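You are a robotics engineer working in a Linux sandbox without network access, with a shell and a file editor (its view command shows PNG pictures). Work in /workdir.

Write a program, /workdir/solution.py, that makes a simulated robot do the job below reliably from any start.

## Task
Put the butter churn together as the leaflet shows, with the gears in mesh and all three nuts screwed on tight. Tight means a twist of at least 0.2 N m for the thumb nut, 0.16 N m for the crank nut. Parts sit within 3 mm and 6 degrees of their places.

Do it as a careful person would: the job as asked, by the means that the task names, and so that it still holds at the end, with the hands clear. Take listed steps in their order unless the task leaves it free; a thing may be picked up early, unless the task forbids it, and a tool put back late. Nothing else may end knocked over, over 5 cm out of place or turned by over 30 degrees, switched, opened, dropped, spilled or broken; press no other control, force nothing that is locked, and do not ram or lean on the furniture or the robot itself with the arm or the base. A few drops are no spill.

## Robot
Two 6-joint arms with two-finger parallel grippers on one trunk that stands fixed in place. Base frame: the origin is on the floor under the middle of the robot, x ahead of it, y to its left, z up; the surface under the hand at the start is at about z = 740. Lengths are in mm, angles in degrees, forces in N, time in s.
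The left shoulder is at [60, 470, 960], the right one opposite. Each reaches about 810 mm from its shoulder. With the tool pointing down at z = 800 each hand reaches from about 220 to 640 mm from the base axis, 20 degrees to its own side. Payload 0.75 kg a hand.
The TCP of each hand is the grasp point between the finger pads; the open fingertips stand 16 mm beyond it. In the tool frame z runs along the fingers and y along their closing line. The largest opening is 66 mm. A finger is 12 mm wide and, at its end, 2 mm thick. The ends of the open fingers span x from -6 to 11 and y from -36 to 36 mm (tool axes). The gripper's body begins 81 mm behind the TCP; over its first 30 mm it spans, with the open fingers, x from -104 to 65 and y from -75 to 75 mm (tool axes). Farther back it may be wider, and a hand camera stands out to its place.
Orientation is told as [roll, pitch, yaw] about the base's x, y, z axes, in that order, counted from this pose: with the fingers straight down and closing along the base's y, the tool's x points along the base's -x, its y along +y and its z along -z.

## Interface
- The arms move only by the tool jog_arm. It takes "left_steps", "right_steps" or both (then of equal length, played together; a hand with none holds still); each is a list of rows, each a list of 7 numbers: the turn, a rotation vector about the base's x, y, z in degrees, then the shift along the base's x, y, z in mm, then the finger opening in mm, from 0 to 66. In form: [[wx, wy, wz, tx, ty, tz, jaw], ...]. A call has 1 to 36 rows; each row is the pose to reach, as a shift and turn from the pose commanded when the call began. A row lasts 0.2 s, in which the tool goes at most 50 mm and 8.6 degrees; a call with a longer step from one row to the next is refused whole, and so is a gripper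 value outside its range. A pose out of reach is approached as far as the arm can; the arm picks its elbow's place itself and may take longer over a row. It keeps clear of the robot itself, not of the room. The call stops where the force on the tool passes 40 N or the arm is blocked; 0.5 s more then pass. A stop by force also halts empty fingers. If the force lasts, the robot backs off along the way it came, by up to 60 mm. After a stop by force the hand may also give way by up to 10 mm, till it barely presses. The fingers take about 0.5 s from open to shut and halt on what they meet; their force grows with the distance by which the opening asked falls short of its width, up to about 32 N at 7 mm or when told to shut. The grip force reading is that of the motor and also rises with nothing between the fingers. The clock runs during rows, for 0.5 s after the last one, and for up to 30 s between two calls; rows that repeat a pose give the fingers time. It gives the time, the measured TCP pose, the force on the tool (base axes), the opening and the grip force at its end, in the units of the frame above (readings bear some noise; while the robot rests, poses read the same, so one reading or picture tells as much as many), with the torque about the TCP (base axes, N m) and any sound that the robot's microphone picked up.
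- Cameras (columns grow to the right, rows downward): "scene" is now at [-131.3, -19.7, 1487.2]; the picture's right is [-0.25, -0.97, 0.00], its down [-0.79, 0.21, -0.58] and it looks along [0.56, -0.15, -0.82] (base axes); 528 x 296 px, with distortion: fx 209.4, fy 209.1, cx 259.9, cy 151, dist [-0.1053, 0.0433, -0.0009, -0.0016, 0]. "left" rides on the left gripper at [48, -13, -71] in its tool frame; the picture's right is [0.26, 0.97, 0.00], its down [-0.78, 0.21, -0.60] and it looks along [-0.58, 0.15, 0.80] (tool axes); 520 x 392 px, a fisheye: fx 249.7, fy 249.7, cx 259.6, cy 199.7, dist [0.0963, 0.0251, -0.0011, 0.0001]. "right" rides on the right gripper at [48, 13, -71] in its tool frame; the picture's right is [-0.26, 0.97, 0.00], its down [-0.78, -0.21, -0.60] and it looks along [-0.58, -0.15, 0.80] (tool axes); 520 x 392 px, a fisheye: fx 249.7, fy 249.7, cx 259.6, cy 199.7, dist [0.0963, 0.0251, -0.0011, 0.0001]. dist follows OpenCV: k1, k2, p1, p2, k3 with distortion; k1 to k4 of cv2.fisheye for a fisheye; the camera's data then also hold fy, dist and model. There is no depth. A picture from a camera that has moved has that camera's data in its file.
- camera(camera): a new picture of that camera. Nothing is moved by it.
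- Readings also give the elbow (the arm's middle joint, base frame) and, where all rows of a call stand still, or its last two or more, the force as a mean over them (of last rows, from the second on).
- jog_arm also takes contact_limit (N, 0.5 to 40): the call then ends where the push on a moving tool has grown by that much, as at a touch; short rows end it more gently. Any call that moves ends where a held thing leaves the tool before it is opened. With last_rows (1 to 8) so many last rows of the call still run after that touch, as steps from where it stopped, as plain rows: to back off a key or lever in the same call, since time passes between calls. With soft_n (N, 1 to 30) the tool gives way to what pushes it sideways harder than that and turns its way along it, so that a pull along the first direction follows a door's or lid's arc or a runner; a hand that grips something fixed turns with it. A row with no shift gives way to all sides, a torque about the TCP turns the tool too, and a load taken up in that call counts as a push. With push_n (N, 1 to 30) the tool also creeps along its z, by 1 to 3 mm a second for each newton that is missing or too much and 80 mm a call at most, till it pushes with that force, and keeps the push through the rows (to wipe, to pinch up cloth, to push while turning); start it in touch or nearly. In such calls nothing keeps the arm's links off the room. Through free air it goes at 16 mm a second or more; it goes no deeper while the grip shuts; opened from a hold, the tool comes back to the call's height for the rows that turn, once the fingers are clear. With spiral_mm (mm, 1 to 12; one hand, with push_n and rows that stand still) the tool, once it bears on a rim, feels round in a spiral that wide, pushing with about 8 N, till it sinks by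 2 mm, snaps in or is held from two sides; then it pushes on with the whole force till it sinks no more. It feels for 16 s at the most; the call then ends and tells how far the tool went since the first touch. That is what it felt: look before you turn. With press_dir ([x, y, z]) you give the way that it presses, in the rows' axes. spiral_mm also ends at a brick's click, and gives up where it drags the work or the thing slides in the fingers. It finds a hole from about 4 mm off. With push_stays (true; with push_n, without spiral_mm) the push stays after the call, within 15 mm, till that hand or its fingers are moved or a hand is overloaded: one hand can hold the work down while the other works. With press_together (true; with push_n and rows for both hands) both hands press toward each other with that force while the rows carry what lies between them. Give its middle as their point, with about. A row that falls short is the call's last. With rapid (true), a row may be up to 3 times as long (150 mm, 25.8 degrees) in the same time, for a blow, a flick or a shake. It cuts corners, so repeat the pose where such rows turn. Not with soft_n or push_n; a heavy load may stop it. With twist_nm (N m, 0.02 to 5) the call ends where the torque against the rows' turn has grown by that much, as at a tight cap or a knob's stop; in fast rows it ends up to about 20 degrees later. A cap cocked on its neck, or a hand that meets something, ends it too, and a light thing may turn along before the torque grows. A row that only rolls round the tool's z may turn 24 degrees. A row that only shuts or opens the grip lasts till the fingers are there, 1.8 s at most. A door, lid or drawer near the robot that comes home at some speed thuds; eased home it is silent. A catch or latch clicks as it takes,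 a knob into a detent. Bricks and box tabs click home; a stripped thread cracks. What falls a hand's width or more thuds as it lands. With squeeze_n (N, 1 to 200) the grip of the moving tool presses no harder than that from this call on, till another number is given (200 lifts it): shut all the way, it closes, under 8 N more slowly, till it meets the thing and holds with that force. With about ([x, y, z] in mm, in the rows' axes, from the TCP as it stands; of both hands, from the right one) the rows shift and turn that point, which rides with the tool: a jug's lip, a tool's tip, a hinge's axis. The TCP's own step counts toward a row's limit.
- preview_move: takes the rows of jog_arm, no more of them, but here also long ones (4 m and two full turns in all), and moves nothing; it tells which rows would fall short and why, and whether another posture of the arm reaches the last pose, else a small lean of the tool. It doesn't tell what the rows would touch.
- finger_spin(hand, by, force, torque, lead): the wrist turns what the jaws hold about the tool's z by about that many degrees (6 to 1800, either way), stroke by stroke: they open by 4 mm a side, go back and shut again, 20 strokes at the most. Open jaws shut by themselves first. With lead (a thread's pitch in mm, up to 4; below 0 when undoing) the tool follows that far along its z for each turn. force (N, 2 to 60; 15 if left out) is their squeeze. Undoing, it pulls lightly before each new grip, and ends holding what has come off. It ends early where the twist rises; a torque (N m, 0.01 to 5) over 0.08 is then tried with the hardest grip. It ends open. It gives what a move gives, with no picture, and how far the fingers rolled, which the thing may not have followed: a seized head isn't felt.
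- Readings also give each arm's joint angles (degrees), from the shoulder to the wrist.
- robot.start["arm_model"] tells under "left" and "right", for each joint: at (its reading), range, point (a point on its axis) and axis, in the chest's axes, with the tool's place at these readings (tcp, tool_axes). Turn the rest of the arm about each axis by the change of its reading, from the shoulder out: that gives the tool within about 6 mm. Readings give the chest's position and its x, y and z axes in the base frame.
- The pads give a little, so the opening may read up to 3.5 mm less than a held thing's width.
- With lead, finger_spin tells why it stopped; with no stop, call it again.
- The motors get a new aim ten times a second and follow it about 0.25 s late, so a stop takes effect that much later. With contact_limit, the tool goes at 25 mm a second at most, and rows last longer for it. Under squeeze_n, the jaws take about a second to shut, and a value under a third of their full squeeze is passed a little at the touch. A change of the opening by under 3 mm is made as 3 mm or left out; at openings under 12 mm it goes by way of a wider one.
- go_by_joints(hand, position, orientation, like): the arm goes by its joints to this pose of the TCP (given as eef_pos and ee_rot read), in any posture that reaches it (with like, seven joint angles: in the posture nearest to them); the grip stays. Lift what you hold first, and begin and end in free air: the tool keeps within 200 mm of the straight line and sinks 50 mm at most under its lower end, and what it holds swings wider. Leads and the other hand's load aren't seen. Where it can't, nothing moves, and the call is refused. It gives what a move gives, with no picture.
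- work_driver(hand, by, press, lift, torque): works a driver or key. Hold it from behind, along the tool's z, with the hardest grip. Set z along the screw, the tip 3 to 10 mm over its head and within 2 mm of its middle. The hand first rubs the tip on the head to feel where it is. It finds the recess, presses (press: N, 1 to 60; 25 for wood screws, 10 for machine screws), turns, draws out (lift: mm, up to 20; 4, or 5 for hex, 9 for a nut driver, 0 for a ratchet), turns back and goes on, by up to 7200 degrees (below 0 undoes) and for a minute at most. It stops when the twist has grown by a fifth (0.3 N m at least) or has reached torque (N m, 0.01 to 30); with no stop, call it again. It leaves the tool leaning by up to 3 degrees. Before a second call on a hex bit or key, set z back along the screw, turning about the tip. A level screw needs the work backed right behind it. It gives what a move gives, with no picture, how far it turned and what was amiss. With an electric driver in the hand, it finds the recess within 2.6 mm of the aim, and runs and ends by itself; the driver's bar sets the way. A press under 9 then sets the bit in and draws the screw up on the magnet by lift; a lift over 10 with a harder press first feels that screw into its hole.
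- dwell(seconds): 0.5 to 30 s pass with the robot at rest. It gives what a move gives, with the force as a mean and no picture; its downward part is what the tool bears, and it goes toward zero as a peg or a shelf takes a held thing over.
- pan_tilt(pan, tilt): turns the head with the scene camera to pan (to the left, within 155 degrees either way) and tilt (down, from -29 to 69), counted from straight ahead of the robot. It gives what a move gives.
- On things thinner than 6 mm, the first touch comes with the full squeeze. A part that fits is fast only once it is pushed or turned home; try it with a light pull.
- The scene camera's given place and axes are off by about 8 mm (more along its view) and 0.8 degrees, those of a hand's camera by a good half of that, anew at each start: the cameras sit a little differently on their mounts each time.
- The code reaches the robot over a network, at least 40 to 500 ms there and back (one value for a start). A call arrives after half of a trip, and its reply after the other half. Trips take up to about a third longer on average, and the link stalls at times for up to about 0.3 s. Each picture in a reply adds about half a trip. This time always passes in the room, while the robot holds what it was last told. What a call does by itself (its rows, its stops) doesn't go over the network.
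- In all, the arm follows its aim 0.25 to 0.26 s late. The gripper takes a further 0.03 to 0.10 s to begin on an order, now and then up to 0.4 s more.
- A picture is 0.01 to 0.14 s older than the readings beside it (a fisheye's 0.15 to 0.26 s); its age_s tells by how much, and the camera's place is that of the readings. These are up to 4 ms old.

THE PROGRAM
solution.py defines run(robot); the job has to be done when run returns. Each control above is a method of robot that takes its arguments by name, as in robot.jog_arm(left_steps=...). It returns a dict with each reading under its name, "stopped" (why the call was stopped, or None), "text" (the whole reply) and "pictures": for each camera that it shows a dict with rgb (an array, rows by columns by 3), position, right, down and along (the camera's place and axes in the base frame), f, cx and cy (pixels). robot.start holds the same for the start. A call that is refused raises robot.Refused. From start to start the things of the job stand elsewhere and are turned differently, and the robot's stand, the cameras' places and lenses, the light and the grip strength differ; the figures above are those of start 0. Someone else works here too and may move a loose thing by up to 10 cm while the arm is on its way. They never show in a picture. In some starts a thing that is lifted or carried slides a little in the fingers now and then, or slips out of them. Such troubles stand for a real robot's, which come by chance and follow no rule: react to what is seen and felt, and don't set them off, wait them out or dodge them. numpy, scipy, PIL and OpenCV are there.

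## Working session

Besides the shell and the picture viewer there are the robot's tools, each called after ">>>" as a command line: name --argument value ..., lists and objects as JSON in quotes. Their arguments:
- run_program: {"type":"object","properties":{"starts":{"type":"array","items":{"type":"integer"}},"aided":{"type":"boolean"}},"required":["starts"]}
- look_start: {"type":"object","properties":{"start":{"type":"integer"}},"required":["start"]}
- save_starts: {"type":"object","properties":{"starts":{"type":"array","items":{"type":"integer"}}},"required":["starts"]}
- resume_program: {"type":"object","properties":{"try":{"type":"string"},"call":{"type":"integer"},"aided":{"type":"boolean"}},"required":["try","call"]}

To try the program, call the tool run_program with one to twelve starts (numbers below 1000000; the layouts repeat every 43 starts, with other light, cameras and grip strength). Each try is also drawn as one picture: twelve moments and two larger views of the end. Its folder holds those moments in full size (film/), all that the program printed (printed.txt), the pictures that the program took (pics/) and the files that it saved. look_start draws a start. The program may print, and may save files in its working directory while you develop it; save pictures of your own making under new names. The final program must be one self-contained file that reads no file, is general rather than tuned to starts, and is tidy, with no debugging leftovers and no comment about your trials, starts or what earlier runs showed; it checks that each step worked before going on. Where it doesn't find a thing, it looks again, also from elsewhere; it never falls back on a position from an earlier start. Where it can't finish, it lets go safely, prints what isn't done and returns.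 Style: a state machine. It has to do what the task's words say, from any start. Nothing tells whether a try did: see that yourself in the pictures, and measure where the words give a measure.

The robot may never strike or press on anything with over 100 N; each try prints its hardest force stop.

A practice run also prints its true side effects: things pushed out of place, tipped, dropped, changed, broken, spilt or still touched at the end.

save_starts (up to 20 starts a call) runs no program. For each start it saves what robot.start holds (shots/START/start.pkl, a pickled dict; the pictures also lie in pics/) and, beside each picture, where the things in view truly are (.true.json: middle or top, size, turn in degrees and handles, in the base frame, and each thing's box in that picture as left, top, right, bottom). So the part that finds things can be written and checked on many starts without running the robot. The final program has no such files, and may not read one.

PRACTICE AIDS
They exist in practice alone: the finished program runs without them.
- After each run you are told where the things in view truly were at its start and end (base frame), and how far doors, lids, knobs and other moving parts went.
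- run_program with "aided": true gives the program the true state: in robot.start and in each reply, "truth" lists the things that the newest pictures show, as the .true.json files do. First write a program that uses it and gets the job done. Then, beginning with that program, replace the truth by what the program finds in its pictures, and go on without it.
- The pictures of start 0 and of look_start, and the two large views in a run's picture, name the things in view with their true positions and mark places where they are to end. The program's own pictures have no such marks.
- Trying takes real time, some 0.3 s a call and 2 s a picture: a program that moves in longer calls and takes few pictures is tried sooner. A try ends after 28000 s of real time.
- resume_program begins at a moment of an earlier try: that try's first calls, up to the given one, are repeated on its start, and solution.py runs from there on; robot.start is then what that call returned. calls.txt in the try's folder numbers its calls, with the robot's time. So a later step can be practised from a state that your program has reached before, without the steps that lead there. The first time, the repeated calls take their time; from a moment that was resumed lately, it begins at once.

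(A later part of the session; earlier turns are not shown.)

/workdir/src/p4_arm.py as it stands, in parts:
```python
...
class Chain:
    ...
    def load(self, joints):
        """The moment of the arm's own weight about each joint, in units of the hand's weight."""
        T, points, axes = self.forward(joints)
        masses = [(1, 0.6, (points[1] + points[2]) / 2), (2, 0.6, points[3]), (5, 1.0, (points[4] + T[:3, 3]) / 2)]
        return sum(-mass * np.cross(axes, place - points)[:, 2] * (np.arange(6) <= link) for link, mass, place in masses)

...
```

```bash
cd /workdir; cat src/p4_arm.py
```

```text
# ---------------------------------------------------------------- arms

JOINTS = [0, 1, 3, 4, 5, 6]
DOWN = np.diag([-1.0, 1.0, -1.0])
PLAY = np.array([0.25, 0.8, 0.65, 0.2, 0.25, 0.42])
DROOP = np.array([0.0, 0.00115, 0.0012, 0.0, 0.0, 0.0])
REACH = 588.0
OPEN = 66.0


class Trouble(Exception):
    """A step did not work."""


class Chain:
    """An arm's kinematics."""

    def __init__(self, model, chest):
        self.rest = np.array(model['at'])[JOINTS]
        self.limits = np.array(model['range'])[JOINTS]
        self.points = np.array(model['point'])[JOINTS] + chest
        self.axes = unit(np.array(model['axis'])[JOINTS])
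        self.tool = pose(np.array(model['tcp']) + chest, Rotation.from_matrix(np.array(model['tool_axes']).T).as_matrix())
        self.shoulder = self.points[1]
        self.hand = norm(self.tool[:3, 3] - self.points[4])

    def forward(self, joints):
        """The tool's pose, and a point and the direction of each joint's axis."""
        T, points, axes = np.eye(4), np.zeros((6, 3)), np.zeros((6, 3))
        for k, angle in enumerate(joints - self.rest):
            points[k], axes[k] = apply(T, self.points[k]), T[:3, :3] @ self.axes[k]
            R = turn(self.axes[k] * angle)
            T = T @ pose(self.points[k] - R @ self.points[k], R)
        return T @ self.tool, points, axes

    def slopes(self, joints, point=(0, 0, 0)):
        """The tool's pose, and how a point of the tool shifts and turns with each joint."""
        T, points, axes = self.forward(joints)
        return T, np.r_[np.radians(np.cross(axes, apply(T, point) - points)).T, axes.T]

    def load(self, joints):
        """The moment of the arm's own weight about each joint, in units of the hand's weight."""
        T, points, axes = self.forward(joints)
        masses = [(1, 0.6, (points[1] + points[2]) / 2), (2, 0.6, points[3]), (5, 1.0, (points[4] + T[:3, 3]) / 2)]
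        return sum(-mass * np.cross(axes, place - points)[:, 2] * (np.arange(6) <= link) for link, mass, place in masses)

    def wrist(self, T):
        return T[:3, 3] - self.hand * T[:3, 2]

    def inverse(self, goal, joints=None):
        if joints is None:
            heading = bearing(self.wrist(goal) - self.shoulder)
            joints = np.array([heading, 30, 80, 0, 60, wrap(heading - yaw_of(goal @ pose(axes=DOWN)))])
        for _ in range(30):
            T, J = self.slopes(joints)
            error = np.r_[goal[:3, 3] - T[:3, 3], turn_of(goal[:3, :3] @ T[:3, :3].T)]
            if np.abs(error).max() < 2e-3:
                break
            step = np.linalg.solve(J.T @ J + 1e-5 * np.eye(6), J.T @ error)
            joints = joints + step / max(1, np.abs(step).max() / 20)
        return joints


class Arm:
    """One arm with its camera. Poses are true ones: the readings put right by the calibration."""

    def __init__(self, robot, side):
        self.robot, self.side, start = robot, side, robot.start
        self.chain = Chain(start['arm_model'][side], np.array(start['chest position']))
        self.errors = np.zeros(8)
        self.take(start)
        self.slack, self.jaw = np.zeros(6), OPEN
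        self.told_mount = inv(self.chain.forward(self.joints)[0]) @ Picture(start['pictures'][side]).told
        self.mount, self.mounts, self.fingers = self.told_mount, [], {}

    def take(self, reply):
        self.reply = reply
        read = {name: reply[f'{self.side}_{name}'] for name in ('eef_pos', 'ee_rot', 'joint angles', 'opening', 'ft_force')}
        axes = Rotation.from_euler('xyz', read['ee_rot'], degrees=True).as_matrix() @ DOWN
        self.joints = self.chain.inverse(pose(read['eef_pos'], axes), np.array(read['joint angles'])[JOINTS])
        self.opening, self.force = read['opening'], np.array(read['ft_force'])

    def bent(self, joints, errors=None):
        """The links' true angles at these readings: each has an offset, and two give under the arm's weight."""
        errors = self.errors if errors is None else errors
        return joints + errors[:6] + np.r_[0, errors[6:], 0, 0, 0] * (self.chain.load(joints) - (0, 800, 350, 0, 0, 0)) / 1000

    @property
    def pose(self):
        return self.chain.forward(self.bent(self.joints))[0]

    def joints_for(self, goal, near=None):
        angles = self.chain.inverse(goal, None if near is None else near + self.errors[:6])
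        return 2 * angles - self.errors[:6] - self.bent(angles - self.errors[:6])

    def stretch(self, goal):
        return norm(self.chain.wrist(goal) - self.chain.shoulder)

    def axes(self, place, lean=0.0, roll=0.0):
        """Fingers down and leaning away from the shoulder; without roll the camera is on the shoulder's side."""
        heading = bearing(np.asarray(place) - self.chain.shoulder)
        return turn((0, 0, heading)) @ turn((0, -lean, 0)) @ turn((0, 0, roll)) @ DOWN

    # -- motion

    def aim(self, joints, slack):
        """The pose to command, so that the soft joints come to rest at these readings."""
        return self.chain.forward(joints - DROOP * self.chain.load(joints) + slack)[0]

    def rows_for(self, path, slacks, jaw):
        origin, rows = self.aim(self.joints, self.slack), []
        for joints, slack in zip(path, slacks):
            T = self.aim(joints, slack)
            rows.append([*map(float, turn_of(T[:3, :3] @ origin[:3, :3].T)), *map(float, T[:3, 3] - origin[:3, 3]), float(jaw)])
        return rows

    def taken_up(self, slack, change, share=1.0):
        """The slack that each joint needs to make its change."""
        way = np.sign(change)
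        return np.where(way == 0, slack, way * np.maximum(share * PLAY, np.minimum(way * slack, PLAY)))

    def account(self, reply, joints, slack, pressed=False):
        """Takes a reply, and works out how far each joint now trails its aim."""
        before = self.joints
        self.take(reply)
        self.slack = slack + joints - self.joints
        if reply['stopped']:
            self.slack = np.zeros(6)
        elif not pressed:
            self.slack = np.where(np.abs(self.joints - before) > 1.5, slack, np.clip(self.slack, -PLAY, PLAY))

    def line(self, goal, pace=25.0, count=None):
        """Joint readings and slacks along a straight way to the goal, eased at both ends."""
        start, end = self.pose, self.joints_for(goal)
        swing = turn_of(goal[:3, :3] @ start[:3, :3].T)
        length = max(norm(goal[:3, 3] - start[:3, 3]), 5 * norm(swing), 5 * abs(end[5] - self.joints[5]))
        count = count or int(np.ceil(1.2 * length / pace + 0.5))
        path, slacks, joints, slack = [], [], self.joints, self.slack
        shares = np.arange(1, count + 1) / count
        shares = shares - 0.2 * np.sin(2 * np.pi * shares) / (2 * np.pi)
        for share in shares:
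            joints = self.joints_for(pose(start[:3, 3] + share * (goal - start)[:3, 3], turn(share * swing) @ start[:3, :3]), joints)
            path.append(joints)
        path = np.array(path)
        path[:, 5] += shares * 360 * np.round((end[5] - path[-1, 5]) / 360)
        for change in np.diff(np.vstack([self.joints, path]), axis=0):
            slack = self.taken_up(slack, change * (np.abs(change) > 0.05))
            slacks.append(slack)
        return path, np.array(slacks)

    def play(self, path, slacks, hold=1, pressed=False, **options):
        rows = self.rows_for(path, slacks, self.jaw)
        reply = self.robot.jog_arm(**{self.side + '_steps': rows + rows[-1:] * hold}, **options)
        self.account(reply, path[-1], slacks[-1], pressed)
        return reply

    def travel(self, goal, pace=25.0, jaw=None):
        """Goes straight to a pose through free air."""
        if self.stretch(goal) > REACH + 10:
            raise Trouble(f'the {self.side} hand cannot reach {np.round(goal[:3, 3])}')
        self.jaw = self.jaw if jaw is None else jaw
        while True:
            path, slacks = self.line(goal, pace)
            count = len(path) if len(path) <= 33 else min(33, int(len(path) * 0.6))
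            reply = self.play(path[:count], slacks[:count], hold=2)
            if reply['stopped']:
                raise Trouble(f'the {self.side} arm was stopped: {reply["stopped"]}')
            if count == len(path):
                return

    def miss(self, goal, point):
        T = self.pose
        return np.r_[apply(goal, point) - apply(T, point), turn_of(goal[:3, :3] @ T[:3, :3].T)]

    def step(self, goal, point, tolerance, pressed=False):
        """One small move toward the goal, made with those joints that add the least scatter."""
        error = self.miss(goal, point) / tolerance
        J = self.chain.slopes(self.bent(self.joints), point)[1] / tolerance[:, None]
        best, least = np.zeros(6), np.inf
        for used in itertools.product((False, True), repeat=6):
            used, change = np.array(used), np.zeros(6)
            if used.any():
                change[used] = np.linalg.lstsq(J[:, used], error, rcond=None)[0]
                idle = np.maximum(PLAY - np.sign(change) * self.slack, 0)
                scatter = used * (0.06 + 0.12 * idle + 0.08 * np.abs(change))
                cost = np.sum((J @ change - error) ** 2) + np.sum((J * scatter) ** 2)
                if cost < least:
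                    best, least = change, cost
        return self.play([self.joints + best], [self.taken_up(self.slack, best, 0.75)], pressed=pressed)

    def settle(self, goal, point=(0, 0, 0), within=(0.5, 1.0, 1.0), tries=10):
        """Creeps to a pose till a point of the tool is within (sideways, up or down, degrees) of its place."""
        tolerance = np.array([within[0]] * 2 + [within[1]] + [within[2]] * 3)
        for _ in range(tries):
            error = self.miss(goal, point) / tolerance
            if max(norm(error[:2]), abs(error[2]), norm(error[3:])) < 1:
                return True
            self.step(goal, point, tolerance)
        return False

    def grip(self, opening, **options):
        self.jaw = float(np.clip(opening, 0, OPEN))
        self.play([self.joints], [self.slack], hold=2, pressed=True, **options)
        return self.opening

    # -- camera

    def finger_model(self):
        opening = round(self.opening, 1)
        if opening not in self.fingers:
            self.fingers[opening] = finger_shape(opening)
        return self.fingers[opening]

    def snap(self, gauge=False):
        picture = Picture(self.robot.camera(camera=self.side)['pictures'][self.side])
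        if gauge:
            self.gauge_mount(picture)
        picture.mask(self.finger_model(), inv(self.mount))
        picture.joints, picture.tool = self.joints, self.pose
        picture.camera = picture.tool @ self.mount
        return picture

    def gauge_mount(self, picture):
        """Finds how the camera sits on the hand, from the outline of the fingers."""
        fingers, told = self.finger_model(), inv(self.told_mount)
        doubt = carry_over(self.told_mount) @ spread(3.5, 3.5, 5, 0.25, 0.25, 0.25) @ carry_over(self.told_mount).T
        start, _ = hunt(picture, fingers, black, told, doubt, edges=0.3)
        fit = Fit(picture, fingers, start, told, doubt, contour=True)
        self.mounts.append((fit.support, step_of(told @ inv(fit.pose))))
        best = max(support for support, _ in self.mounts)
        self.mount = self.told_mount @ nudge(np.median([step for support, step in self.mounts if support > best - 0.1], axis=0))


ARM_DOUBT = spread(0.6, 0.6, 0.6, 0.15, 0.15, 0.15)


def calibrate(arms, sightings, marks):
    """Finds the arms' joint errors and the frame's places that best explain all sightings of the frame.

    A sighting is (arm, joints, fit, index of the frame's place); a mark is (x, y, yaw) of such a place.
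    """
    deviation = np.r_[np.tile([3.0] * 6 + [1.0] * 2, len(arms)), np.tile([200.0, 200, 60], len(marks))]
    expected = np.r_[np.zeros(8 * len(arms)), np.ravel(marks)]
    state = np.r_[np.ravel([arm.errors for arm in arms]), np.ravel(marks)]
    for _ in range(6):
        weights, pull = np.diag(deviation ** -2), (expected - state) / deviation ** 2
        for arm, joints, fit, mark in sightings:
            index = np.r_[8 * arms.index(arm) + np.arange(8), 8 * len(arms) + 3 * mark + np.arange(3)]

            def misfit(values):
                camera = arm.chain.forward(arm.bent(joints, values[:8]))[0] @ arm.mount
                return step_of(inv(camera @ fit.pose) @ upright(values[8], values[9], TABLE, values[10]))
            error = misfit(state[index])
            J = np.array([misfit(state[index] + step) - error for step in 0.01 * np.eye(11)]).T / 0.01
            lever = carry_over(inv(fit.pose))
            trust = np.linalg.inv(np.linalg.inv(fit.weights + 1e-4 * np.eye(6)) + lever @ ARM_DOUBT @ lever.T)
            fit.misfit = float(error @ trust @ error)
            trust = trust / np.sqrt(1 + fit.misfit / 20)
            weights[np.ix_(index, index)] += J.T @ trust @ J
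            pull[index] -= J.T @ trust @ error
        state = state + np.linalg.solve(weights, pull)
    for k, arm in enumerate(arms):
        arm.errors = state[8 * k:8 * k + 8]
    return state[8 * len(arms):].reshape(-1, 3)
```

```bash
cd /workdir; cat dev/hooks.py dev/x1.py dev/x2.py dev/main1.py dev/mk.py
```

```text
# ---------------------------------------------------------------- dev hooks
import pickle, time, traceback, base64, zlib, os
np.set_printoptions(suppress=True, linewidth=200, precision=2)
class Tap:
    """logs every call"""
    def __init__(s, robot, n=0):
        s.r = robot; s.start = robot.start; s.n = n; s.log = []; s.Refused = robot.Refused; s.truth = robot.start.get('truth'); s.time = robot.start.get('time_s')
    def __getattr__(s, name):
        if name.startswith('__') or name == 'r': raise AttributeError(name)
        def call(**kw):
            s.n += 1
            rep = getattr(s.r, name)(**kw)
            s.log.append(dict(n=s.n, name=name, kw=kw, rep={k: v for k, v in rep.items() if k != 'pictures'}))
            if rep.get('truth'): s.truth = rep['truth']
            s.time = rep.get('time_s', s.time)
            return rep
        return call
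    def __getstate__(s): return dict(n=s.n)
    def __setstate__(s, d): s.__dict__.update(d)
TRUE = {'frame': ('churn frame', (0.66, 0), 90), 'bridge': ('churn bridge', (-10, 0), 90), 'large gear': ('large gear', (0, 0), 90), 'small gear': ('small gear', (0, 0), 90),
        'first thumb nut': ('thumb nut', (0, 0), 0), 'second thumb nut': ('thumb nut', (0, 0), 0), 'crank nut': ('crank nut', (0, 0), 0), 'crank': ('crank', (3, 0), 0),
        'lid': ('churn lid', (0, 0), 0), 'jar': ('churn jar', (0, 0), 0), 'paddle': ('churn paddle', (0, 0), 0)}
def true_items(truth, name):
    return [t for t in (truth or []) if t['name'] == TRUE[name][0]]
def true_pose(truth, name, near=None):
    L = true_items(truth, name)
    if not L: return None
    t = L[-1] if name.startswith('second') else L[0]
    if near is not None: t = min(L, key=lambda t: norm(np.array(t['centre']) - near))
    _, c, dy = TRUE[name]
    return upright(t['centre'][0], t['centre'][1], t['foot_top_z'][0], t['yaw'] + dy) @ pose((-c[0], -c[1], 0))
def brief(T): return f'({T[0,3]:.1f},{T[1,3]:.1f},{T[2,3]:.1f} yaw {yaw_of(T):.1f} tilt {tilt_of(T):.1f})'
def told(truth, name): return [(t['centre'][:2], t['foot_top_z'], t['yaw'], t['tilt']) for t in true_items(truth, name)]
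def extra(r): return [l for l in r['text'].split('\n') if not l.startswith(('left_', 'right_', 'chest', 'head', 'time', 'left joints', 'right joints', 'stops so far'))]
def plain(x):
    if isinstance(x, Fit): return {k: v for k, v in x.__dict__.items() if k not in ('picture', 'points', 'directions', 'random')}
    return x
def dump_state(job):
    arms = {a.side: dict(errors=a.errors, mount=a.mount, mounts=a.mounts, slack=a.slack, jaw=a.jaw, told_mount=a.told_mount, chain=a.chain.__dict__, joints=a.joints, opening=a.opening) for a in (job.left, job.right)}
    keep = {k: v for k, v in job.__dict__.items() if k in getattr(job, 'SAVED', ())}
    return dict(n=job.robot.n, arms=arms, parts={k: {a: b for a, b in p.__dict__.items() if a not in ('shape', 'colour')} for k, p in job.parts.items()}, keep=keep,
                sightings=[(a.side, j, dict(pose=f.pose, weights=f.weights), m) for a, j, f, m in job.sightings], marks=job.marks)
def load_state(job, d):
    for side, v in d['arms'].items():
        a = getattr(job, side)
        for k, x in v.items():
            if k == 'chain': a.chain.__dict__.update(x)
            else: setattr(a, k, x)
    for k, v in d['parts'].items(): job.parts[k].__dict__.update(v)
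    job.__dict__.update(d['keep']); job.marks = d['marks']; job.sightings = []
    for side, j, f, m in d['sightings']:
        g = Fit.__new__(Fit); g.__dict__.update(f); job.sightings.append((getattr(job, side), j, g, m))
    job.robot.n = d['n']
RESTING = spread(8, 8, 0.3, 0.2, 0.2, 5)
class Job:
    def __init__(self, robot):
        self.robot = robot
        self.left, self.right = Arm(robot, 'left'), Arm(robot, 'right')
        self.parts = churn_parts()
        self.sightings, self.marks = [], []
        self.shots = []

    def snap(self, arm, gauge=False):
        p = arm.snap(gauge)
        self.shots.append(dict(n=self.robot.n, side=arm.side, joints=arm.joints, camera=p.camera, tool=p.tool, mount=arm.mount, opening=arm.opening, fits=[], truth=self.robot.truth))
        return p

    def measure(self, picture, part, expected, doubt, camera=ARM_DOUBT, search=True, screens=()):
        T = inv(picture.camera) @ expected
        lever = carry_over(inv(T))
        doubt = doubt + lever @ camera @ lever.T
        screens = [(s.shape, inv(picture.camera) @ s.pose) for s in screens]
        start = hunt(picture, part.shape, part.colour, T, doubt, screens)[0] if search else T
        fit = Fit(picture, part.shape, start, T, doubt, screens)
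        self.shots[-1]['fits'].append((part.name, T, plain(fit)))
        return fit

    def over(self, arm, place, offset, lean=0, roll=0):
        while True:
            axes = arm.axes(place, lean, roll)
            T = pose(place - axes @ np.array(offset, float), axes)
            if arm.stretch(T) < REACH - 6: return T
            lean += 1

    def study_frame(self, arm, offset, lean, roll, wide, gauge=False):
        frame = self.parts['frame']
        arm.travel(self.over(arm, apply(frame.pose, (0, 0, 50)), offset, lean, roll), 40)
        p = self.snap(arm, gauge)
        fit = self.measure(p, frame, frame.pose, RESTING, spread(*[wide * 3] * 3, *[wide] * 3))
        print(self.robot.n, arm.side, 'frame', round(fit.support, 2), fit.count, brief(p.camera @ fit.pose), 'mount', arm.mounts[-1])
        if fit.support > 0.5:
            self.sightings.append((arm, p.joints, fit, len(self.marks) - 1))
            self.marks = list(calibrate([self.left, self.right], self.sightings, self.marks))
            frame.pose = upright(*self.marks[-1][:2], TABLE, self.marks[-1][2])

    def park(self, arm):
        s = 1 if arm.side == 'left' else -1
        place = np.array([330, s * 380, 1010.])
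        arm.travel(pose(place, arm.axes(place, 0, -s * 20)), 40, OPEN)

    def both(self, goals, pace=12):
        arms = (self.left, self.right)
        count = max(len(a.line(g, pace)[0]) for a, g in zip(arms, goals))
        lines = [a.line(g, count=count) for a, g in zip(arms, goals)]
        rows = {a.side + '_steps': a.rows_for(*l, a.jaw) for a, l in zip(arms, lines)}
        reply = self.robot.jog_arm(**rows)
        for a, (path, slacks) in zip(arms, lines):
            a.account(reply, path[-1], slacks[-1], pressed=True)
        return reply

    def setup(self):
        frame = self.parts['frame']
        for name, part in self.parts.items(): part.pose = true_pose(self.robot.truth, name)
        self.marks = [np.array([*frame.pose[:2, 3], yaw_of(frame.pose)])]
        for arm in (self.left, self.right): self.park(arm)
        for arm, s in ((self.left, 1), (self.right, -1)):
            self.study_frame(arm, (-50, 0, 230), 10, 0, 4, True)
            self.study_frame(arm, (-20, 0, 200), 35, s * 25, 2, True)
            self.study_frame(arm, (-30, 0, 170), 30, -s * 20, 1.5, True)
            self.park(arm)
        print(self.left.errors, self.right.errors, self.marks, [round(s[2].misfit) for s in self.sightings], told(self.robot.truth, 'frame'))

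    def drag(self):
        frame = self.parts['frame']; arms = (self.left, self.right)
        grips = []
        for arm, s in zip(arms, (1, -1)):
            G = self.over(arm, apply(frame.pose, (POST[0], s * POST[1], 80)), (2, 0, 6), 35)
            arm.travel(G @ pose((0, 0, -80)), 40, 46)
            p = self.snap(arm); fit = self.measure(p, frame, frame.pose, spread(2, 2, .3, .2, .2, 1), spread(2, 2, 2, .6, .6, .6))
            seen = p.camera @ fit.pose
            print('pre', fit.support, brief(seen), brief(frame.pose))
            G = seen @ inv(frame.pose) @ G
            arm.travel(G, 15); print(arm.miss(G, (0, 0, 0))); arm.settle(G, within=(1, 1.5, 1.5)); print(self.robot.n, arm.miss(G, (0, 0, 0)))
            self.snap(arm)
        for arm in arms:
            print('grip', arm.grip(0), arm.reply[arm.side + '_grasp_force'], arm.force)
            grips.append(inv(frame.pose) @ arm.pose)
        y0 = frame.pose[1, 3]
        for T in (upright(450, y0, TABLE), upright(380, y0, TABLE), upright(298, y0, TABLE), upright(298, -45, TABLE)):
            r = self.both([T @ g for g in grips])
            print(self.robot.n, r['stopped'], extra(r), [(a.force, a.miss(T @ g, (0, 0, 0))) for a, g in zip(arms, grips)], told(self.robot.truth, 'frame'))
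        frame.pose = T
        for arm in arms:
            self.snap(arm); arm.grip(46)
        for arm in arms:
            arm.travel(arm.pose @ pose((0, 0, -70)), 20); arm.travel(shifted(arm.pose, (0, 0, 70)), 30); self.park(arm)
        self.marks.append(np.array([305, -45, 0.]))
        for arm, s in ((self.left, 1), (self.right, -1)):
            self.study_frame(arm, (-30, 0, 190), 0, 0, 1.5, True)
            self.study_frame(arm, (-20, 0, 170), 5, s * 70, 1)
            self.study_frame(arm, (-20, 0, 170), 5, -s * 70, 1)
            self.study_frame(arm, (-20, 0, 170), 25, 0, 1)
            self.park(arm)
        print(self.left.errors, self.right.errors, self.marks, [round(s[2].misfit) for s in self.sightings], told(self.robot.truth, 'frame'))
PINCH = np.array([3.0, 0, 9.0])
class Job(Job):
    def look(self, arm, part, doubt=None, screens=(), picture=None):
        p = picture or self.snap(arm)
        fit = self.measure(p, part, part.pose, spread(2, 2, .5, .3, .3, 2) if doubt is None else doubt, spread(1, 1, 1, .3, .3, .3), screens=screens)
        seen = p.camera @ fit.pose
        print(self.robot.n, 'look', part.name, round(fit.support, 2), fit.count, brief(seen), 'moved', step_of(inv(part.pose) @ seen), told(self.robot.truth, part.name))
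        part.pose = seen
        return p

    def look_held(self, arm, part, picture=None, screens=(), k=1.0):
        p = picture or self.snap(arm)
        about = apply(inv(part.held), PINCH)
        fit = self.measure(p, part, p.tool @ part.held, spread(*[1.2 * k] * 3, *[3 * k] * 3, about=about), np.eye(6) * 1e-4, screens=screens)
        held = arm.mount @ fit.pose
        print(self.robot.n, 'held', part.name, round(fit.support, 2), fit.count, 'change', step_of(inv(part.held) @ held), brief(p.tool @ held), 'open', arm.opening, told(self.robot.truth, part.name))
        part.held = held
        return p

    def pick(self, arm, part, point, axes, opening, lift=30, hover=60, **grip):
        def grasp(): return pose(apply(part.pose, point) - axes @ PINCH, axes)
        arm.travel(grasp() @ pose((0, 0, -hover)), 35, opening)
        self.look(arm, part, spread(5, 5, .5, .3, .3, 4))
        arm.travel(grasp() @ pose((0, 0, -25)), 20)
        self.look(arm, part)
        arm.travel(grasp() @ pose((0, 0, -5)), 10); print(arm.miss(grasp(), PINCH))
        n = self.robot.n; arm.settle(grasp(), PINCH, (.6, .8, 1)); print('settled', self.robot.n - n, arm.miss(grasp(), PINCH))
        print('grip', arm.grip(0, **grip), arm.reply[arm.side + '_grasp_force'], arm.miss(grasp(), PINCH), extra(arm.reply))
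        part.held = inv(arm.pose) @ part.pose
        arm.travel(shifted(arm.pose, (0, 0, lift)), 12)
        self.look_held(arm, part)

    def carry(self, arm, part, T, pace=25): arm.travel(T @ inv(part.held), pace)

    def hover(self, arm, part, T, point=(0, 0, 0), within=(.3, 1, .8)):
        n = self.robot.n; arm.settle(T @ inv(part.held), apply(part.held, point), within)
        print('hover', self.robot.n - n, arm.miss(T @ inv(part.held), apply(part.held, point)))

    def lower(self, arm, part, seat, point=(0, 0, 0), until=-3.0, stride=2.0, most=6.0):
        key = apply(part.held, point); lead = stride; goal = seat @ inv(part.held)
        height = -arm.miss(goal, key)[2]
        for _ in range(40):
            arm.step(shifted(goal, (0, 0, height - lead)), key, np.array([.3, .3, .5, 1, 1, 1]), pressed=True)
            m = arm.miss(goal, key); gain, height = height + m[2], -m[2]
            print('   lower', self.robot.n, lead, m, arm.force, extra(arm.reply), told(self.robot.truth, part.name))
            if height < until: break
            if gain < 0.35 * stride:
                if lead >= most: break
                lead += stride
            else: lead = max(stride, lead - gain)
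        return height

    def release(self, arm, part, opening, back=50):
        part.pose = arm.pose @ part.held; T = arm.pose
        arm.slack = arm.slack; arm.jaw = arm.jaw
        arm.play([arm.joints], [np.clip(arm.slack, -PLAY, PLAY) * 0.3], pressed=True)
        arm.grip(opening); print('released', arm.miss(T, PINCH), told(self.robot.truth, part.name))
        arm.travel(arm.pose @ pose((0, 0, -back)), 15)

    def jar(self):
        arm, jar, frame = self.left, self.parts['jar'], self.parts['frame']
        h = bearing(jar.pose[:3, 3] - arm.chain.shoulder)
        jar.pose = upright(*jar.pose[:3, 3], h)
        axes = turn((0, 0, h)) @ turn((0, -22, 0)) @ DOWN
        arm.travel(self.over(arm, apply(jar.pose, (0, 0, 200)), (0, 0, 0), 22), 40)
        self.pick(arm, jar, (0, -48.6, 80), axes, 26, lift=42, hover=70)
        h = bearing(frame.pose[:3, 3] - arm.chain.shoulder)
        seat = lambda x, z: upright(*apply(frame.pose, (x, 0, PLATE + z)), h)
        self.carry(arm, jar, upright(440, jar.pose[1, 3], 792, h + 15))
        self.carry(arm, jar, seat(100, 40))
        p = self.look_held(arm, jar); self.look(arm, frame, picture=p)
        self.carry(arm, jar, seat(0, 25), 15)
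        p = self.look_held(arm, jar, k=.5); self.look(arm, frame, picture=p)
        self.carry(arm, jar, seat(0, 10), 10); self.hover(arm, jar, seat(0, 8))
        p = self.look_held(arm, jar, k=.3); self.look(arm, frame, picture=p)
        self.lower(arm, jar, seat(0, 0))
        self.look_held(arm, jar, k=.3)
        self.release(arm, jar, 24, 60)
        p = self.look(arm, jar); self.look(arm, frame, picture=p); print(step_of(inv(frame.pose) @ jar.pose))

    def paddle(self):
        arm, paddle, frame = self.left, self.parts['paddle'], self.parts['frame']
        arm.travel(shifted(arm.pose, (0, 0, 60)), 30)
        h = bearing(paddle.pose[:3, 3] - arm.chain.shoulder); y0 = yaw_of(paddle.pose) - h
        axes = turn((0, 0, h)) @ turn((0, -12, 0)) @ DOWN
        self.pick(arm, paddle, (0, 0, 112), axes, 36, lift=40, hover=70)
        h = bearing(frame.pose[:3, 3] - arm.chain.shoulder)
        seat = lambda z: upright(*apply(frame.pose, (0, 0, PLATE + 4 + z)), h + y0)
        self.carry(arm, paddle, upright(400, 150, 865, h + y0 + 20))
        self.carry(arm, paddle, seat(108))
        p = self.look_held(arm, paddle); self.look(arm, frame, picture=p)
        self.carry(arm, paddle, seat(25), 15)
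        p = self.look_held(arm, paddle, k=.5); self.look(arm, frame, picture=p)
        self.hover(arm, paddle, seat(18))
        self.lower(arm, paddle, seat(0), until=-6)
        self.look_held(arm, paddle, k=.3)
        self.release(arm, paddle, 36, 60)
        p = self.look(arm, paddle, spread(1, 1, 1, 4, 4, 4)); self.look(arm, frame, picture=p); print(step_of(inv(frame.pose) @ paddle.pose))
def run(robot):
    import sys; sys.stdout = open('out.txt', 'w', buffering=1)
    job = Job(Tap(robot)); states = {}
    try:
        if RESUME: load_state(job, pickle.loads(zlib.decompress(base64.b64decode(RESUME))))
        for name in STEPS:
            t = time.time(); getattr(job, name)(); states[name] = dump_state(job)
            print('==', name, 'done at call', job.robot.n, 'time', job.robot.time, 'real', round(time.time() - t))
    except Exception:
        traceback.print_exc(file=__import__('sys').stdout)
    pickle.dump(dict(log=job.robot.log, shots=job.shots, states=states, start={k: v for k, v in robot.start.items() if k != 'pictures'}), open('log.pkl', 'wb'))
# usage: mk.py "files" "steps" [run:state]
import sys, glob, pickle, base64, zlib
files=sorted(glob.glob('/workdir/src/p[1-4]*.py'))+['/workdir/dev/hooks.py']+['/workdir/dev/'+f+'.py' for f in sys.argv[1].split()]+['/workdir/dev/main1.py']
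s='\n\n'.join(open(f).read() for f in files)
res=''
if len(sys.argv)>3:
    run,st=sys.argv[3].split(':'); d=pickle.load(open(f'/workdir/runs/{run}/log.pkl','rb'))['states'][st]; res=base64.b64encode(zlib.compress(pickle.dumps(d))).decode(); print('resume at call',d['n'])
s+=f'\nSTEPS={sys.argv[2].split()!r}\nRESUME={res!r}\n'
compile(s,'solution.py','exec'); open('/workdir/solution.py','w').write(s)
```

```bash
cd /workdir; cat dev/show.py dev/lib.py; ls runs tools; ls runs/008_start0; python3 -c "
import json
for t in json.load(open('shots/0/pics/000_scene.true.json')): print(t)
" | head -40
```

```text
# usage: show.py run cols size [zoom] calls...
from lib import *
import glob
_files={}
def load_pic(run,n,side=None):
    if run not in _files:
        calls=[e['n'] for e in load_log(run)['log'] if e['name']=='camera']
        fs=sorted(glob.glob(f'/workdir/runs/{run}/pics/*.json'),key=lambda f:int(os.path.basename(f).split('_')[0]))
        fs=[f[:-5] for f in fs if not f.endswith('.true.json')]
        _files[run]=dict(zip(calls,fs[-len(calls):]))
    f=_files[run][n]
    d=json.load(open(f+'.json')); d['rgb']=np.array(Image.open(f+'.png').convert('RGB')); return Picture(d)
def load_log(run): return pickle.load(open(f'/workdir/runs/{run}/log.pkl','rb'))
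if __name__=='__main__':
    run,cols,size=sys.argv[1],int(sys.argv[2]),int(sys.argv[3]); L=load_log(run); S={s['n']:s for s in L['shots']}; ims=[]
    args=sys.argv[4:]
    if len(args)==1 and '-' in args[0]:
        a,b=args[0].split('-'); z=''.join(c for c in b if c.isalpha()); b=b.rstrip('zrZ'); args=[f'{n}{z}' for n in S if int(a)<=n<=int(b)]
    for a in args:
        n=int(a.rstrip('zrZ')); s=S[n]; p=load_pic(run,n,s['side']); F=[f for _,_,f in s['fits'] if 'pixels' in f]
        items=[]
        if 'r' not in a:
            for f in F:
                good=(f['strength']>5)&(np.abs(f['offsets'])<.9); items+=[(f['pixels'][good],'magenta'),(f['pixels'][~good],'yellow')]
        if 'z' in a.lower():
            if F and 'z' in a: uv=F[0]['pixels']; m=(uv.min(0)+uv.max(0))/2; h=np.ptp(uv,axis=0).max()/2+15
            else: m=p.project(apply(inv(s['mount']),(0,0,20))); h=100
            im=draw(p,items,int(np.ceil(size/2/h)),(*(m-h),*(m+h))).resize((size,size),Image.LANCZOS)
        else: im=draw(p,items,2).resize((size,size*392//520),Image.LANCZOS)
        ImageDraw.Draw(im).text((3,3),str(n),fill='red'); ims.append(im)
    grid(ims,cols)
# dev: loads the source modules into one namespace
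import glob, pickle, os, sys, json
for _f in sorted(glob.glob('/workdir/src/p[1-4]*.py')): exec(compile(open(_f).read(), _f, 'exec'))
from PIL import Image, ImageDraw
np.set_printoptions(suppress=True, linewidth=200, precision=2)
def draw(pic, items, sc=2, box=None):
    im = Image.fromarray(pic.rgb).resize((pic.size[0]*sc, pic.size[1]*sc), Image.BICUBIC); d = ImageDraw.Draw(im)
    for uv, col in items:
        for u, v in (uv+.5)*sc-.5: d.rectangle((u-.5, v-.5, u+.5, v+.5), fill=col)
    if box is not None: im = im.crop([int(x*sc) for x in box])
    return im.rotate(180)
def grid(ims, cols, out='/workdir/pics/m.png'):
    w = max(i.width for i in ims); h = max(i.height for i in ims)
    W = Image.new('RGB', (w*cols, h*((len(ims)+cols-1)//cols)))
    for k, i in enumerate(ims): W.paste(i, (w*(k % cols), h*(k//cols)))
    W.save(out)
def zoom(pic, uv, size=390, col='magenta', pad=12):
    m = (uv.min(0)+uv.max(0))/2; h = np.ptp(uv, axis=0).max()/2+pad; sc = int(np.ceil(size/2/h))
    return draw(pic, [(uv, col)] if col else [], sc, (*(m-h), *(m+h))).resize((size, size), Image.LANCZOS)
class Fake:
    def __init__(s, start): s.start = start
runs:
002_start1
003_start0
004_start0
005_start0
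005_start6
006_start0
006_start6
007_start0
008_start0
009_start0

tools:
crop.py
mont.py
tab.py
calls.txt
film
film.png
log.pkl
pics
printed.txt
solution.py
time_s
things
```

View /workdir/start0/pics/000_scene.png

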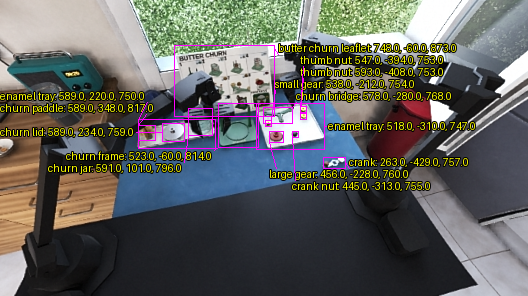

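```bash
cd /workdir; python3 -c "
import json
d=json.load(open('shots/0/pics/000_scene.true.json'))
for t in d['things']: print(t)
"; cat runs/008_start0/printed.txt | tail -40; ls runs/008_start0/film; ls pics | head -50
```

```text
{'name': 'churn frame', 'centre': [523.0, -60.0, 814.0], 'size': [176.0, 140.0, 149.0], 'yaw': -90.0, 'tilt': 0, 'foot_top_z': [740.0, 888.0], 'box': [218, 103, 258, 147]}
{'name': 'churn jar', 'centre': [591.0, 101.0, 796.0], 'size': [100.0, 98.0, 100.0], 'yaw': -90.0, 'tilt': 0, 'foot_top_z': [746.0, 846.0], 'box': [188, 108, 212, 135]}
{'name': 'churn paddle', 'centre': [589.0, 348.0, 817.0], 'size': [68.0, 68.0, 141.0], 'yaw': -90.0, 'tilt': 0, 'foot_top_z': [746.0, 887.0], 'box': [138, 125, 155, 140]}
{'name': 'churn lid', 'centre': [589.0, 234.0, 759.0], 'size': [102.0, 102.0, 27.0], 'yaw': -90.0, 'tilt': 0, 'foot_top_z': [746.0, 773.0], 'box': [162, 123, 184, 141]}
{'name': 'churn bridge', 'centre': [578.0, -280.0, 768.0], 'size': [152.0, 87.0, 44.0], 'yaw': -90.0, 'tilt': 0, 'foot_top_z': [746.0, 790.0], 'box': [263, 107, 292, 123]}
{'name': 'small gear', 'centre': [538.0, -212.0, 754.0], 'size': [28.0, 28.0, 17.0], 'yaw': -90.0, 'tilt': 0, 'foot_top_z': [746.0, 763.0], 'box': [265, 120, 271, 126]}
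{'name': 'large gear', 'centre': [456.0, -228.0, 760.0], 'size': [64.0, 63.0, 28.0], 'yaw': -90.0, 'tilt': 0, 'foot_top_z': [746.0, 773.0], 'box': [269, 131, 283, 142]}
{'name': 'crank', 'centre': [263.0, -429.0, 757.0], 'size': [105.0, 30.0, 34.0], 'yaw': 99.0, 'tilt': 0, 'foot_top_z': [740.0, 774.0], 'box': [323, 157, 345, 168]}
{'name': 'thumb nut', 'centre': [593.0, -408.0, 753.0], 'size': [27.0, 27.0, 15.0], 'yaw': -90.0, 'tilt': 0, 'foot_top_z': [746.0, 761.0], 'box': [300, 106, 306, 112]}
{'name': 'thumb nut', 'centre': [547.0, -394.0, 753.0], 'size': [27.0, 27.0, 15.0], 'yaw': 178.0, 'tilt': 0, 'foot_top_z': [746.0, 761.0], 'box': [300, 113, 306, 119]}
{'name': 'crank nut', 'centre': [445.0, -313.0, 755.0], 'size': [26.0, 26.0, 18.0], 'yaw': 26.0, 'tilt': 0, 'foot_top_z': [746.0, 764.0], 'box': [292, 131, 298, 137]}
{'name': 'enamel tray', 'centre': [518.0, -310.0, 747.0], 'size': [270.0, 245.0, 14.0], 'yaw': -90.0, 'tilt': 0, 'foot_top_z': [740.0, 754.0], 'box': [256, 103, 324, 149]}
{'name': 'enamel tray', 'centre': [589.0, 220.0, 750.0], 'size': [355.0, 118.0, 20.0], 'yaw': -90.0, 'tilt': 0, 'foot_top_z': [740.0, 760.0], 'box': [138, 119, 215, 148]}
{'name': 'butter churn leaflet', 'centre': [748.0, -60.0, 873.0], 'size': [420.0, 193.0, 265.0], 'yaw': -90.0, 'tilt': 0, 'foot_top_z': [740.0, 1005.0], 'box': [174, 45, 274, 116]}
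hover 10 [-0.7   0.84  0.02 -1.26 -0.26  0.07]
97 held jar 0.7 320 change [ 0.01 -0.04 -0.15 -0.07 -0.13  0.16] (296.3,-49.3,759.6 yaw -65.5 tilt 1.1) open 4.0 [([297.0, -54.0], [757.0, 860.0], -131.0, 1)]
97 look frame 0.6 361 (295.9,-48.6,741.5 yaw 4.5 tilt 0.4) moved [ 0.21 -0.19  0.    0.15  0.06 -0.01] [([297.0, -53.0], [740.0, 888.0], -87.0, 0)]
   lower 98 2.0 [ 0.31  0.76 -6.08 -1.18 -0.38 -0.15] [-0.6  2.   0.4] [] [([297.0, -55.0], [755.0, 858.0], -131.0, 1)]
   lower 99 2.0 [ 0.34 -1.55 -3.18 -1.68 -0.45 -0.3 ] [-1.5  5.6 -0.6] [] [([296.0, -53.0], [751.0, 855.0], -131.0, 2)]
   lower 100 2.0 [-0.82  1.5  -2.66 -1.11 -0.26 -0.28] [-2.8  6.7  2.2] [] [([297.0, -55.0], [752.0, 854.0], -130.0, 1)]
   lower 101 4.0 [-0.55  1.57 -2.49 -1.23 -0.2  -0.33] [-4.1 12.9  4.3] [] [([297.0, -55.0], [751.0, 854.0], -130.0, 1)]
   lower 102 6.0 [-0.45  1.77 -2.39 -1.23 -0.2  -0.33] [-4.9 10.2  7. ] [] [([297.0, -55.0], [751.0, 854.0], -130.0, 1)]
103 held jar 0.72 319 change [-0.13  0.33  0.25  0.21 -0.02  0.15] (296.6,-50.2,754.4 yaw -65.1 tilt 1.3) open 4.0 [([297.0, -55.0], [751.0, 854.0], -130.0, 1)]
released [-1.54  1.04 -1.19  0.22  0.27  0.13] [([297.0, -53.0], [752.0, 852.0], -130.0, 0)]
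107 look jar 0.73 378 (296.9,-48.6,753.1 yaw -64.9 tilt 0.4) moved [-1.21  0.94 -1.31 -0.28 -0.95  0.29] [([297.0, -53.0], [752.0, 852.0], -130.0, 0)]
107 look frame 0.69 504 (295.9,-48.2,741.5 yaw 4.4 tilt 0.4) moved [-0.01  0.37 -0.08 -0.07 -0.08 -0.08] [([297.0, -53.0], [740.0, 888.0], -87.0, 0)]
[  1.07  -0.46  11.64  -0.02   0.23 -69.24]
== jar done at call 107 time 208.8 real 31
110 look paddle 0.75 593 (583.6,354.3,746.7 yaw -88.5 tilt 0.2) moved [-6.34 -5.36  0.66 -0.14 -0.17  1.49] [([590.0, 347.0], [746.0, 887.0], -90.0, 0)]
112 look paddle 0.73 593 (583.8,354.3,747.4 yaw -88.6 tilt 0.1) moved [ 0.1   0.12  0.73  0.04  0.08 -0.08] [([590.0, 347.0], [746.0, 887.0], -90.0, 0)]
[ 2.22  1.38 -3.87  0.08 -0.08 -0.17]
settled 10 [-0.85  1.02 -0.41  0.17 -0.22  0.16]
grip 8.6 31.2 [-0.63  0.91 -0.22  0.15 -0.31  0.16] []
126 held paddle 0.72 554 change [ 0.37  0.56  0.7   0.48  0.19 -0.14] (584.4,354.1,788.7 yaw -88.8 tilt 0.3) open 8.6 [([590.0, 346.0], [786.0, 928.0], -90.0, 0)]
129 held paddle 0.21 557 change [-2.78  9.42  1.33  4.44  1.5   0.15] (296.7,-53.4,859.8 yaw -142.8 tilt 4.5) open 8.7 [([289.0, -49.0], [853.0, 1001.0], 171.0, 4)]
129 look frame 0.48 534 (296.2,-47.7,740.9 yaw 6.1 tilt 0.4) moved [ 0.4   0.5  -0.53  0.1   0.1   1.72] [([296.0, -52.0], [740.0, 888.0], -87.0, 0)]
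131 held paddle 0.16 558 change [ 0.53  0.86  0.12  0.42 -0.24  0.22] (300.5,-47.3,779.2 yaw -141.7 tilt 0.9) open 8.7 [([297.0, -44.0], [770.0, 923.0], 172.0, 8)]
131 look frame 0.55 496 (294.5,-48.0,741.5 yaw 4.6 tilt 0.2) moved [-1.75 -0.16  0.54 -0.11  0.1  -1.47] [([296.0, -52.0], [740.0, 888.0], -87.0, 0)]
hover 10 [-0.3   0.27 -2.96  1.21 -1.32 -0.7 ]
   lower 142 2.0 [ -0.45   1.29 -20.14   1.38  -1.27  -0.28] [ 3.3 -9.  -1.4] [] [([293.0, -46.0], [768.0, 919.0], 171.0, 8)]
   lower 143 2.0 [  0.2   -0.46 -20.06   1.14  -1.3    0.5 ] [-1.2  0.4 -1.7] [] [([293.0, -45.0], [767.0, 920.0], 171.0, 8)]
   lower 144 4.0 [ -1.76   3.99 -19.47   1.9   -0.97  -0.06] [ 4.2 -8.8  0.7] [] [([294.0, -48.0], [767.0, 918.0], 171.0, 7)]
   lower 145 6.0 [ -1.47   2.61 -14.98   1.77  -0.95   0.44] [  5.2 -11.2   0.1] [] [([294.0, -47.0], [762.0, 913.0], 171.0, 7)]
   lower 146 2.0 [ -0.71   1.19 -14.79   1.62  -1.12   0.35] [ 2.3 -2.7 -1.7] [] [([294.0, -46.0], [762.0, 914.0], 171.0, 7)]
   lower 147 4.0 [ -1.15   2.53 -14.07   1.86  -1.1   -0.32] [ 2.9 -8.5 -0.7] [] [([294.0, -47.0], [762.0, 913.0], 171.0, 7)]
   lower 148 3.279824364955857 [ -1.19   1.54 -13.59   1.68  -0.98   0.25] [-1.7  4.1 -2.2] [] [([294.0, -46.0], [761.0, 912.0], 171.0, 7)]
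   lower 149 5.279824364955857 [ -2.93   2.82 -13.36   1.94  -0.73  -0.66] [ 3.9 -6.9  2.8] [] [([295.0, -46.0], [761.0, 913.0], 172.0, 7)]
   lower 150 7.279824364955857 [ -2.7    4.73 -13.32   2.33  -0.72   0.18] [  5.8 -10.8   3.9] [] [([295.0, -47.0], [760.0, 913.0], 172.0, 8)]
151 held paddle 0.15 557 change [ 0.44  0.01  0.06 -0.01 -0.2   0.13] (296.8,-53.1,769.0 yaw -142.6 tilt 2.6) open 8.7 [([295.0, -47.0], [760.0, 913.0], 172.0, 8)]
released [-0.44  1.44 -3.46  0.28  0.12 -0.01] [([307.0, -63.0], [749.0, 916.0], 176.0, 23)]
155 look paddle 0.3 641 (298.4,-53.0,769.6 yaw -154.2 tilt 10.2) moved [ -1.29   0.96   0.6  -11.75   3.53 -11.44] [([307.0, -63.0], [749.0, 916.0], 176.0, 23)]
155 look frame 0.62 599 (294.3,-46.8,741.5 yaw 4.5 tilt 0.5) moved [-0.07  1.18  0.01  0.22 -0.04 -0.18] [([296.0, -52.0], [740.0, 888.0], -87.0, 0)]
[   3.7    -6.28   28.19   -2.41   13.74 -158.2 ]
== paddle done at call 155 time 278.7 real 34
00_0s.png
01_23s.png
02_45s.png
03_56s.png
04_76s.png
05_94s.png
06_124s.png
07_154s.png
08_182s.png
09_202s.png
10_242s.png
11_279s.png
m.png
scenes.png
```

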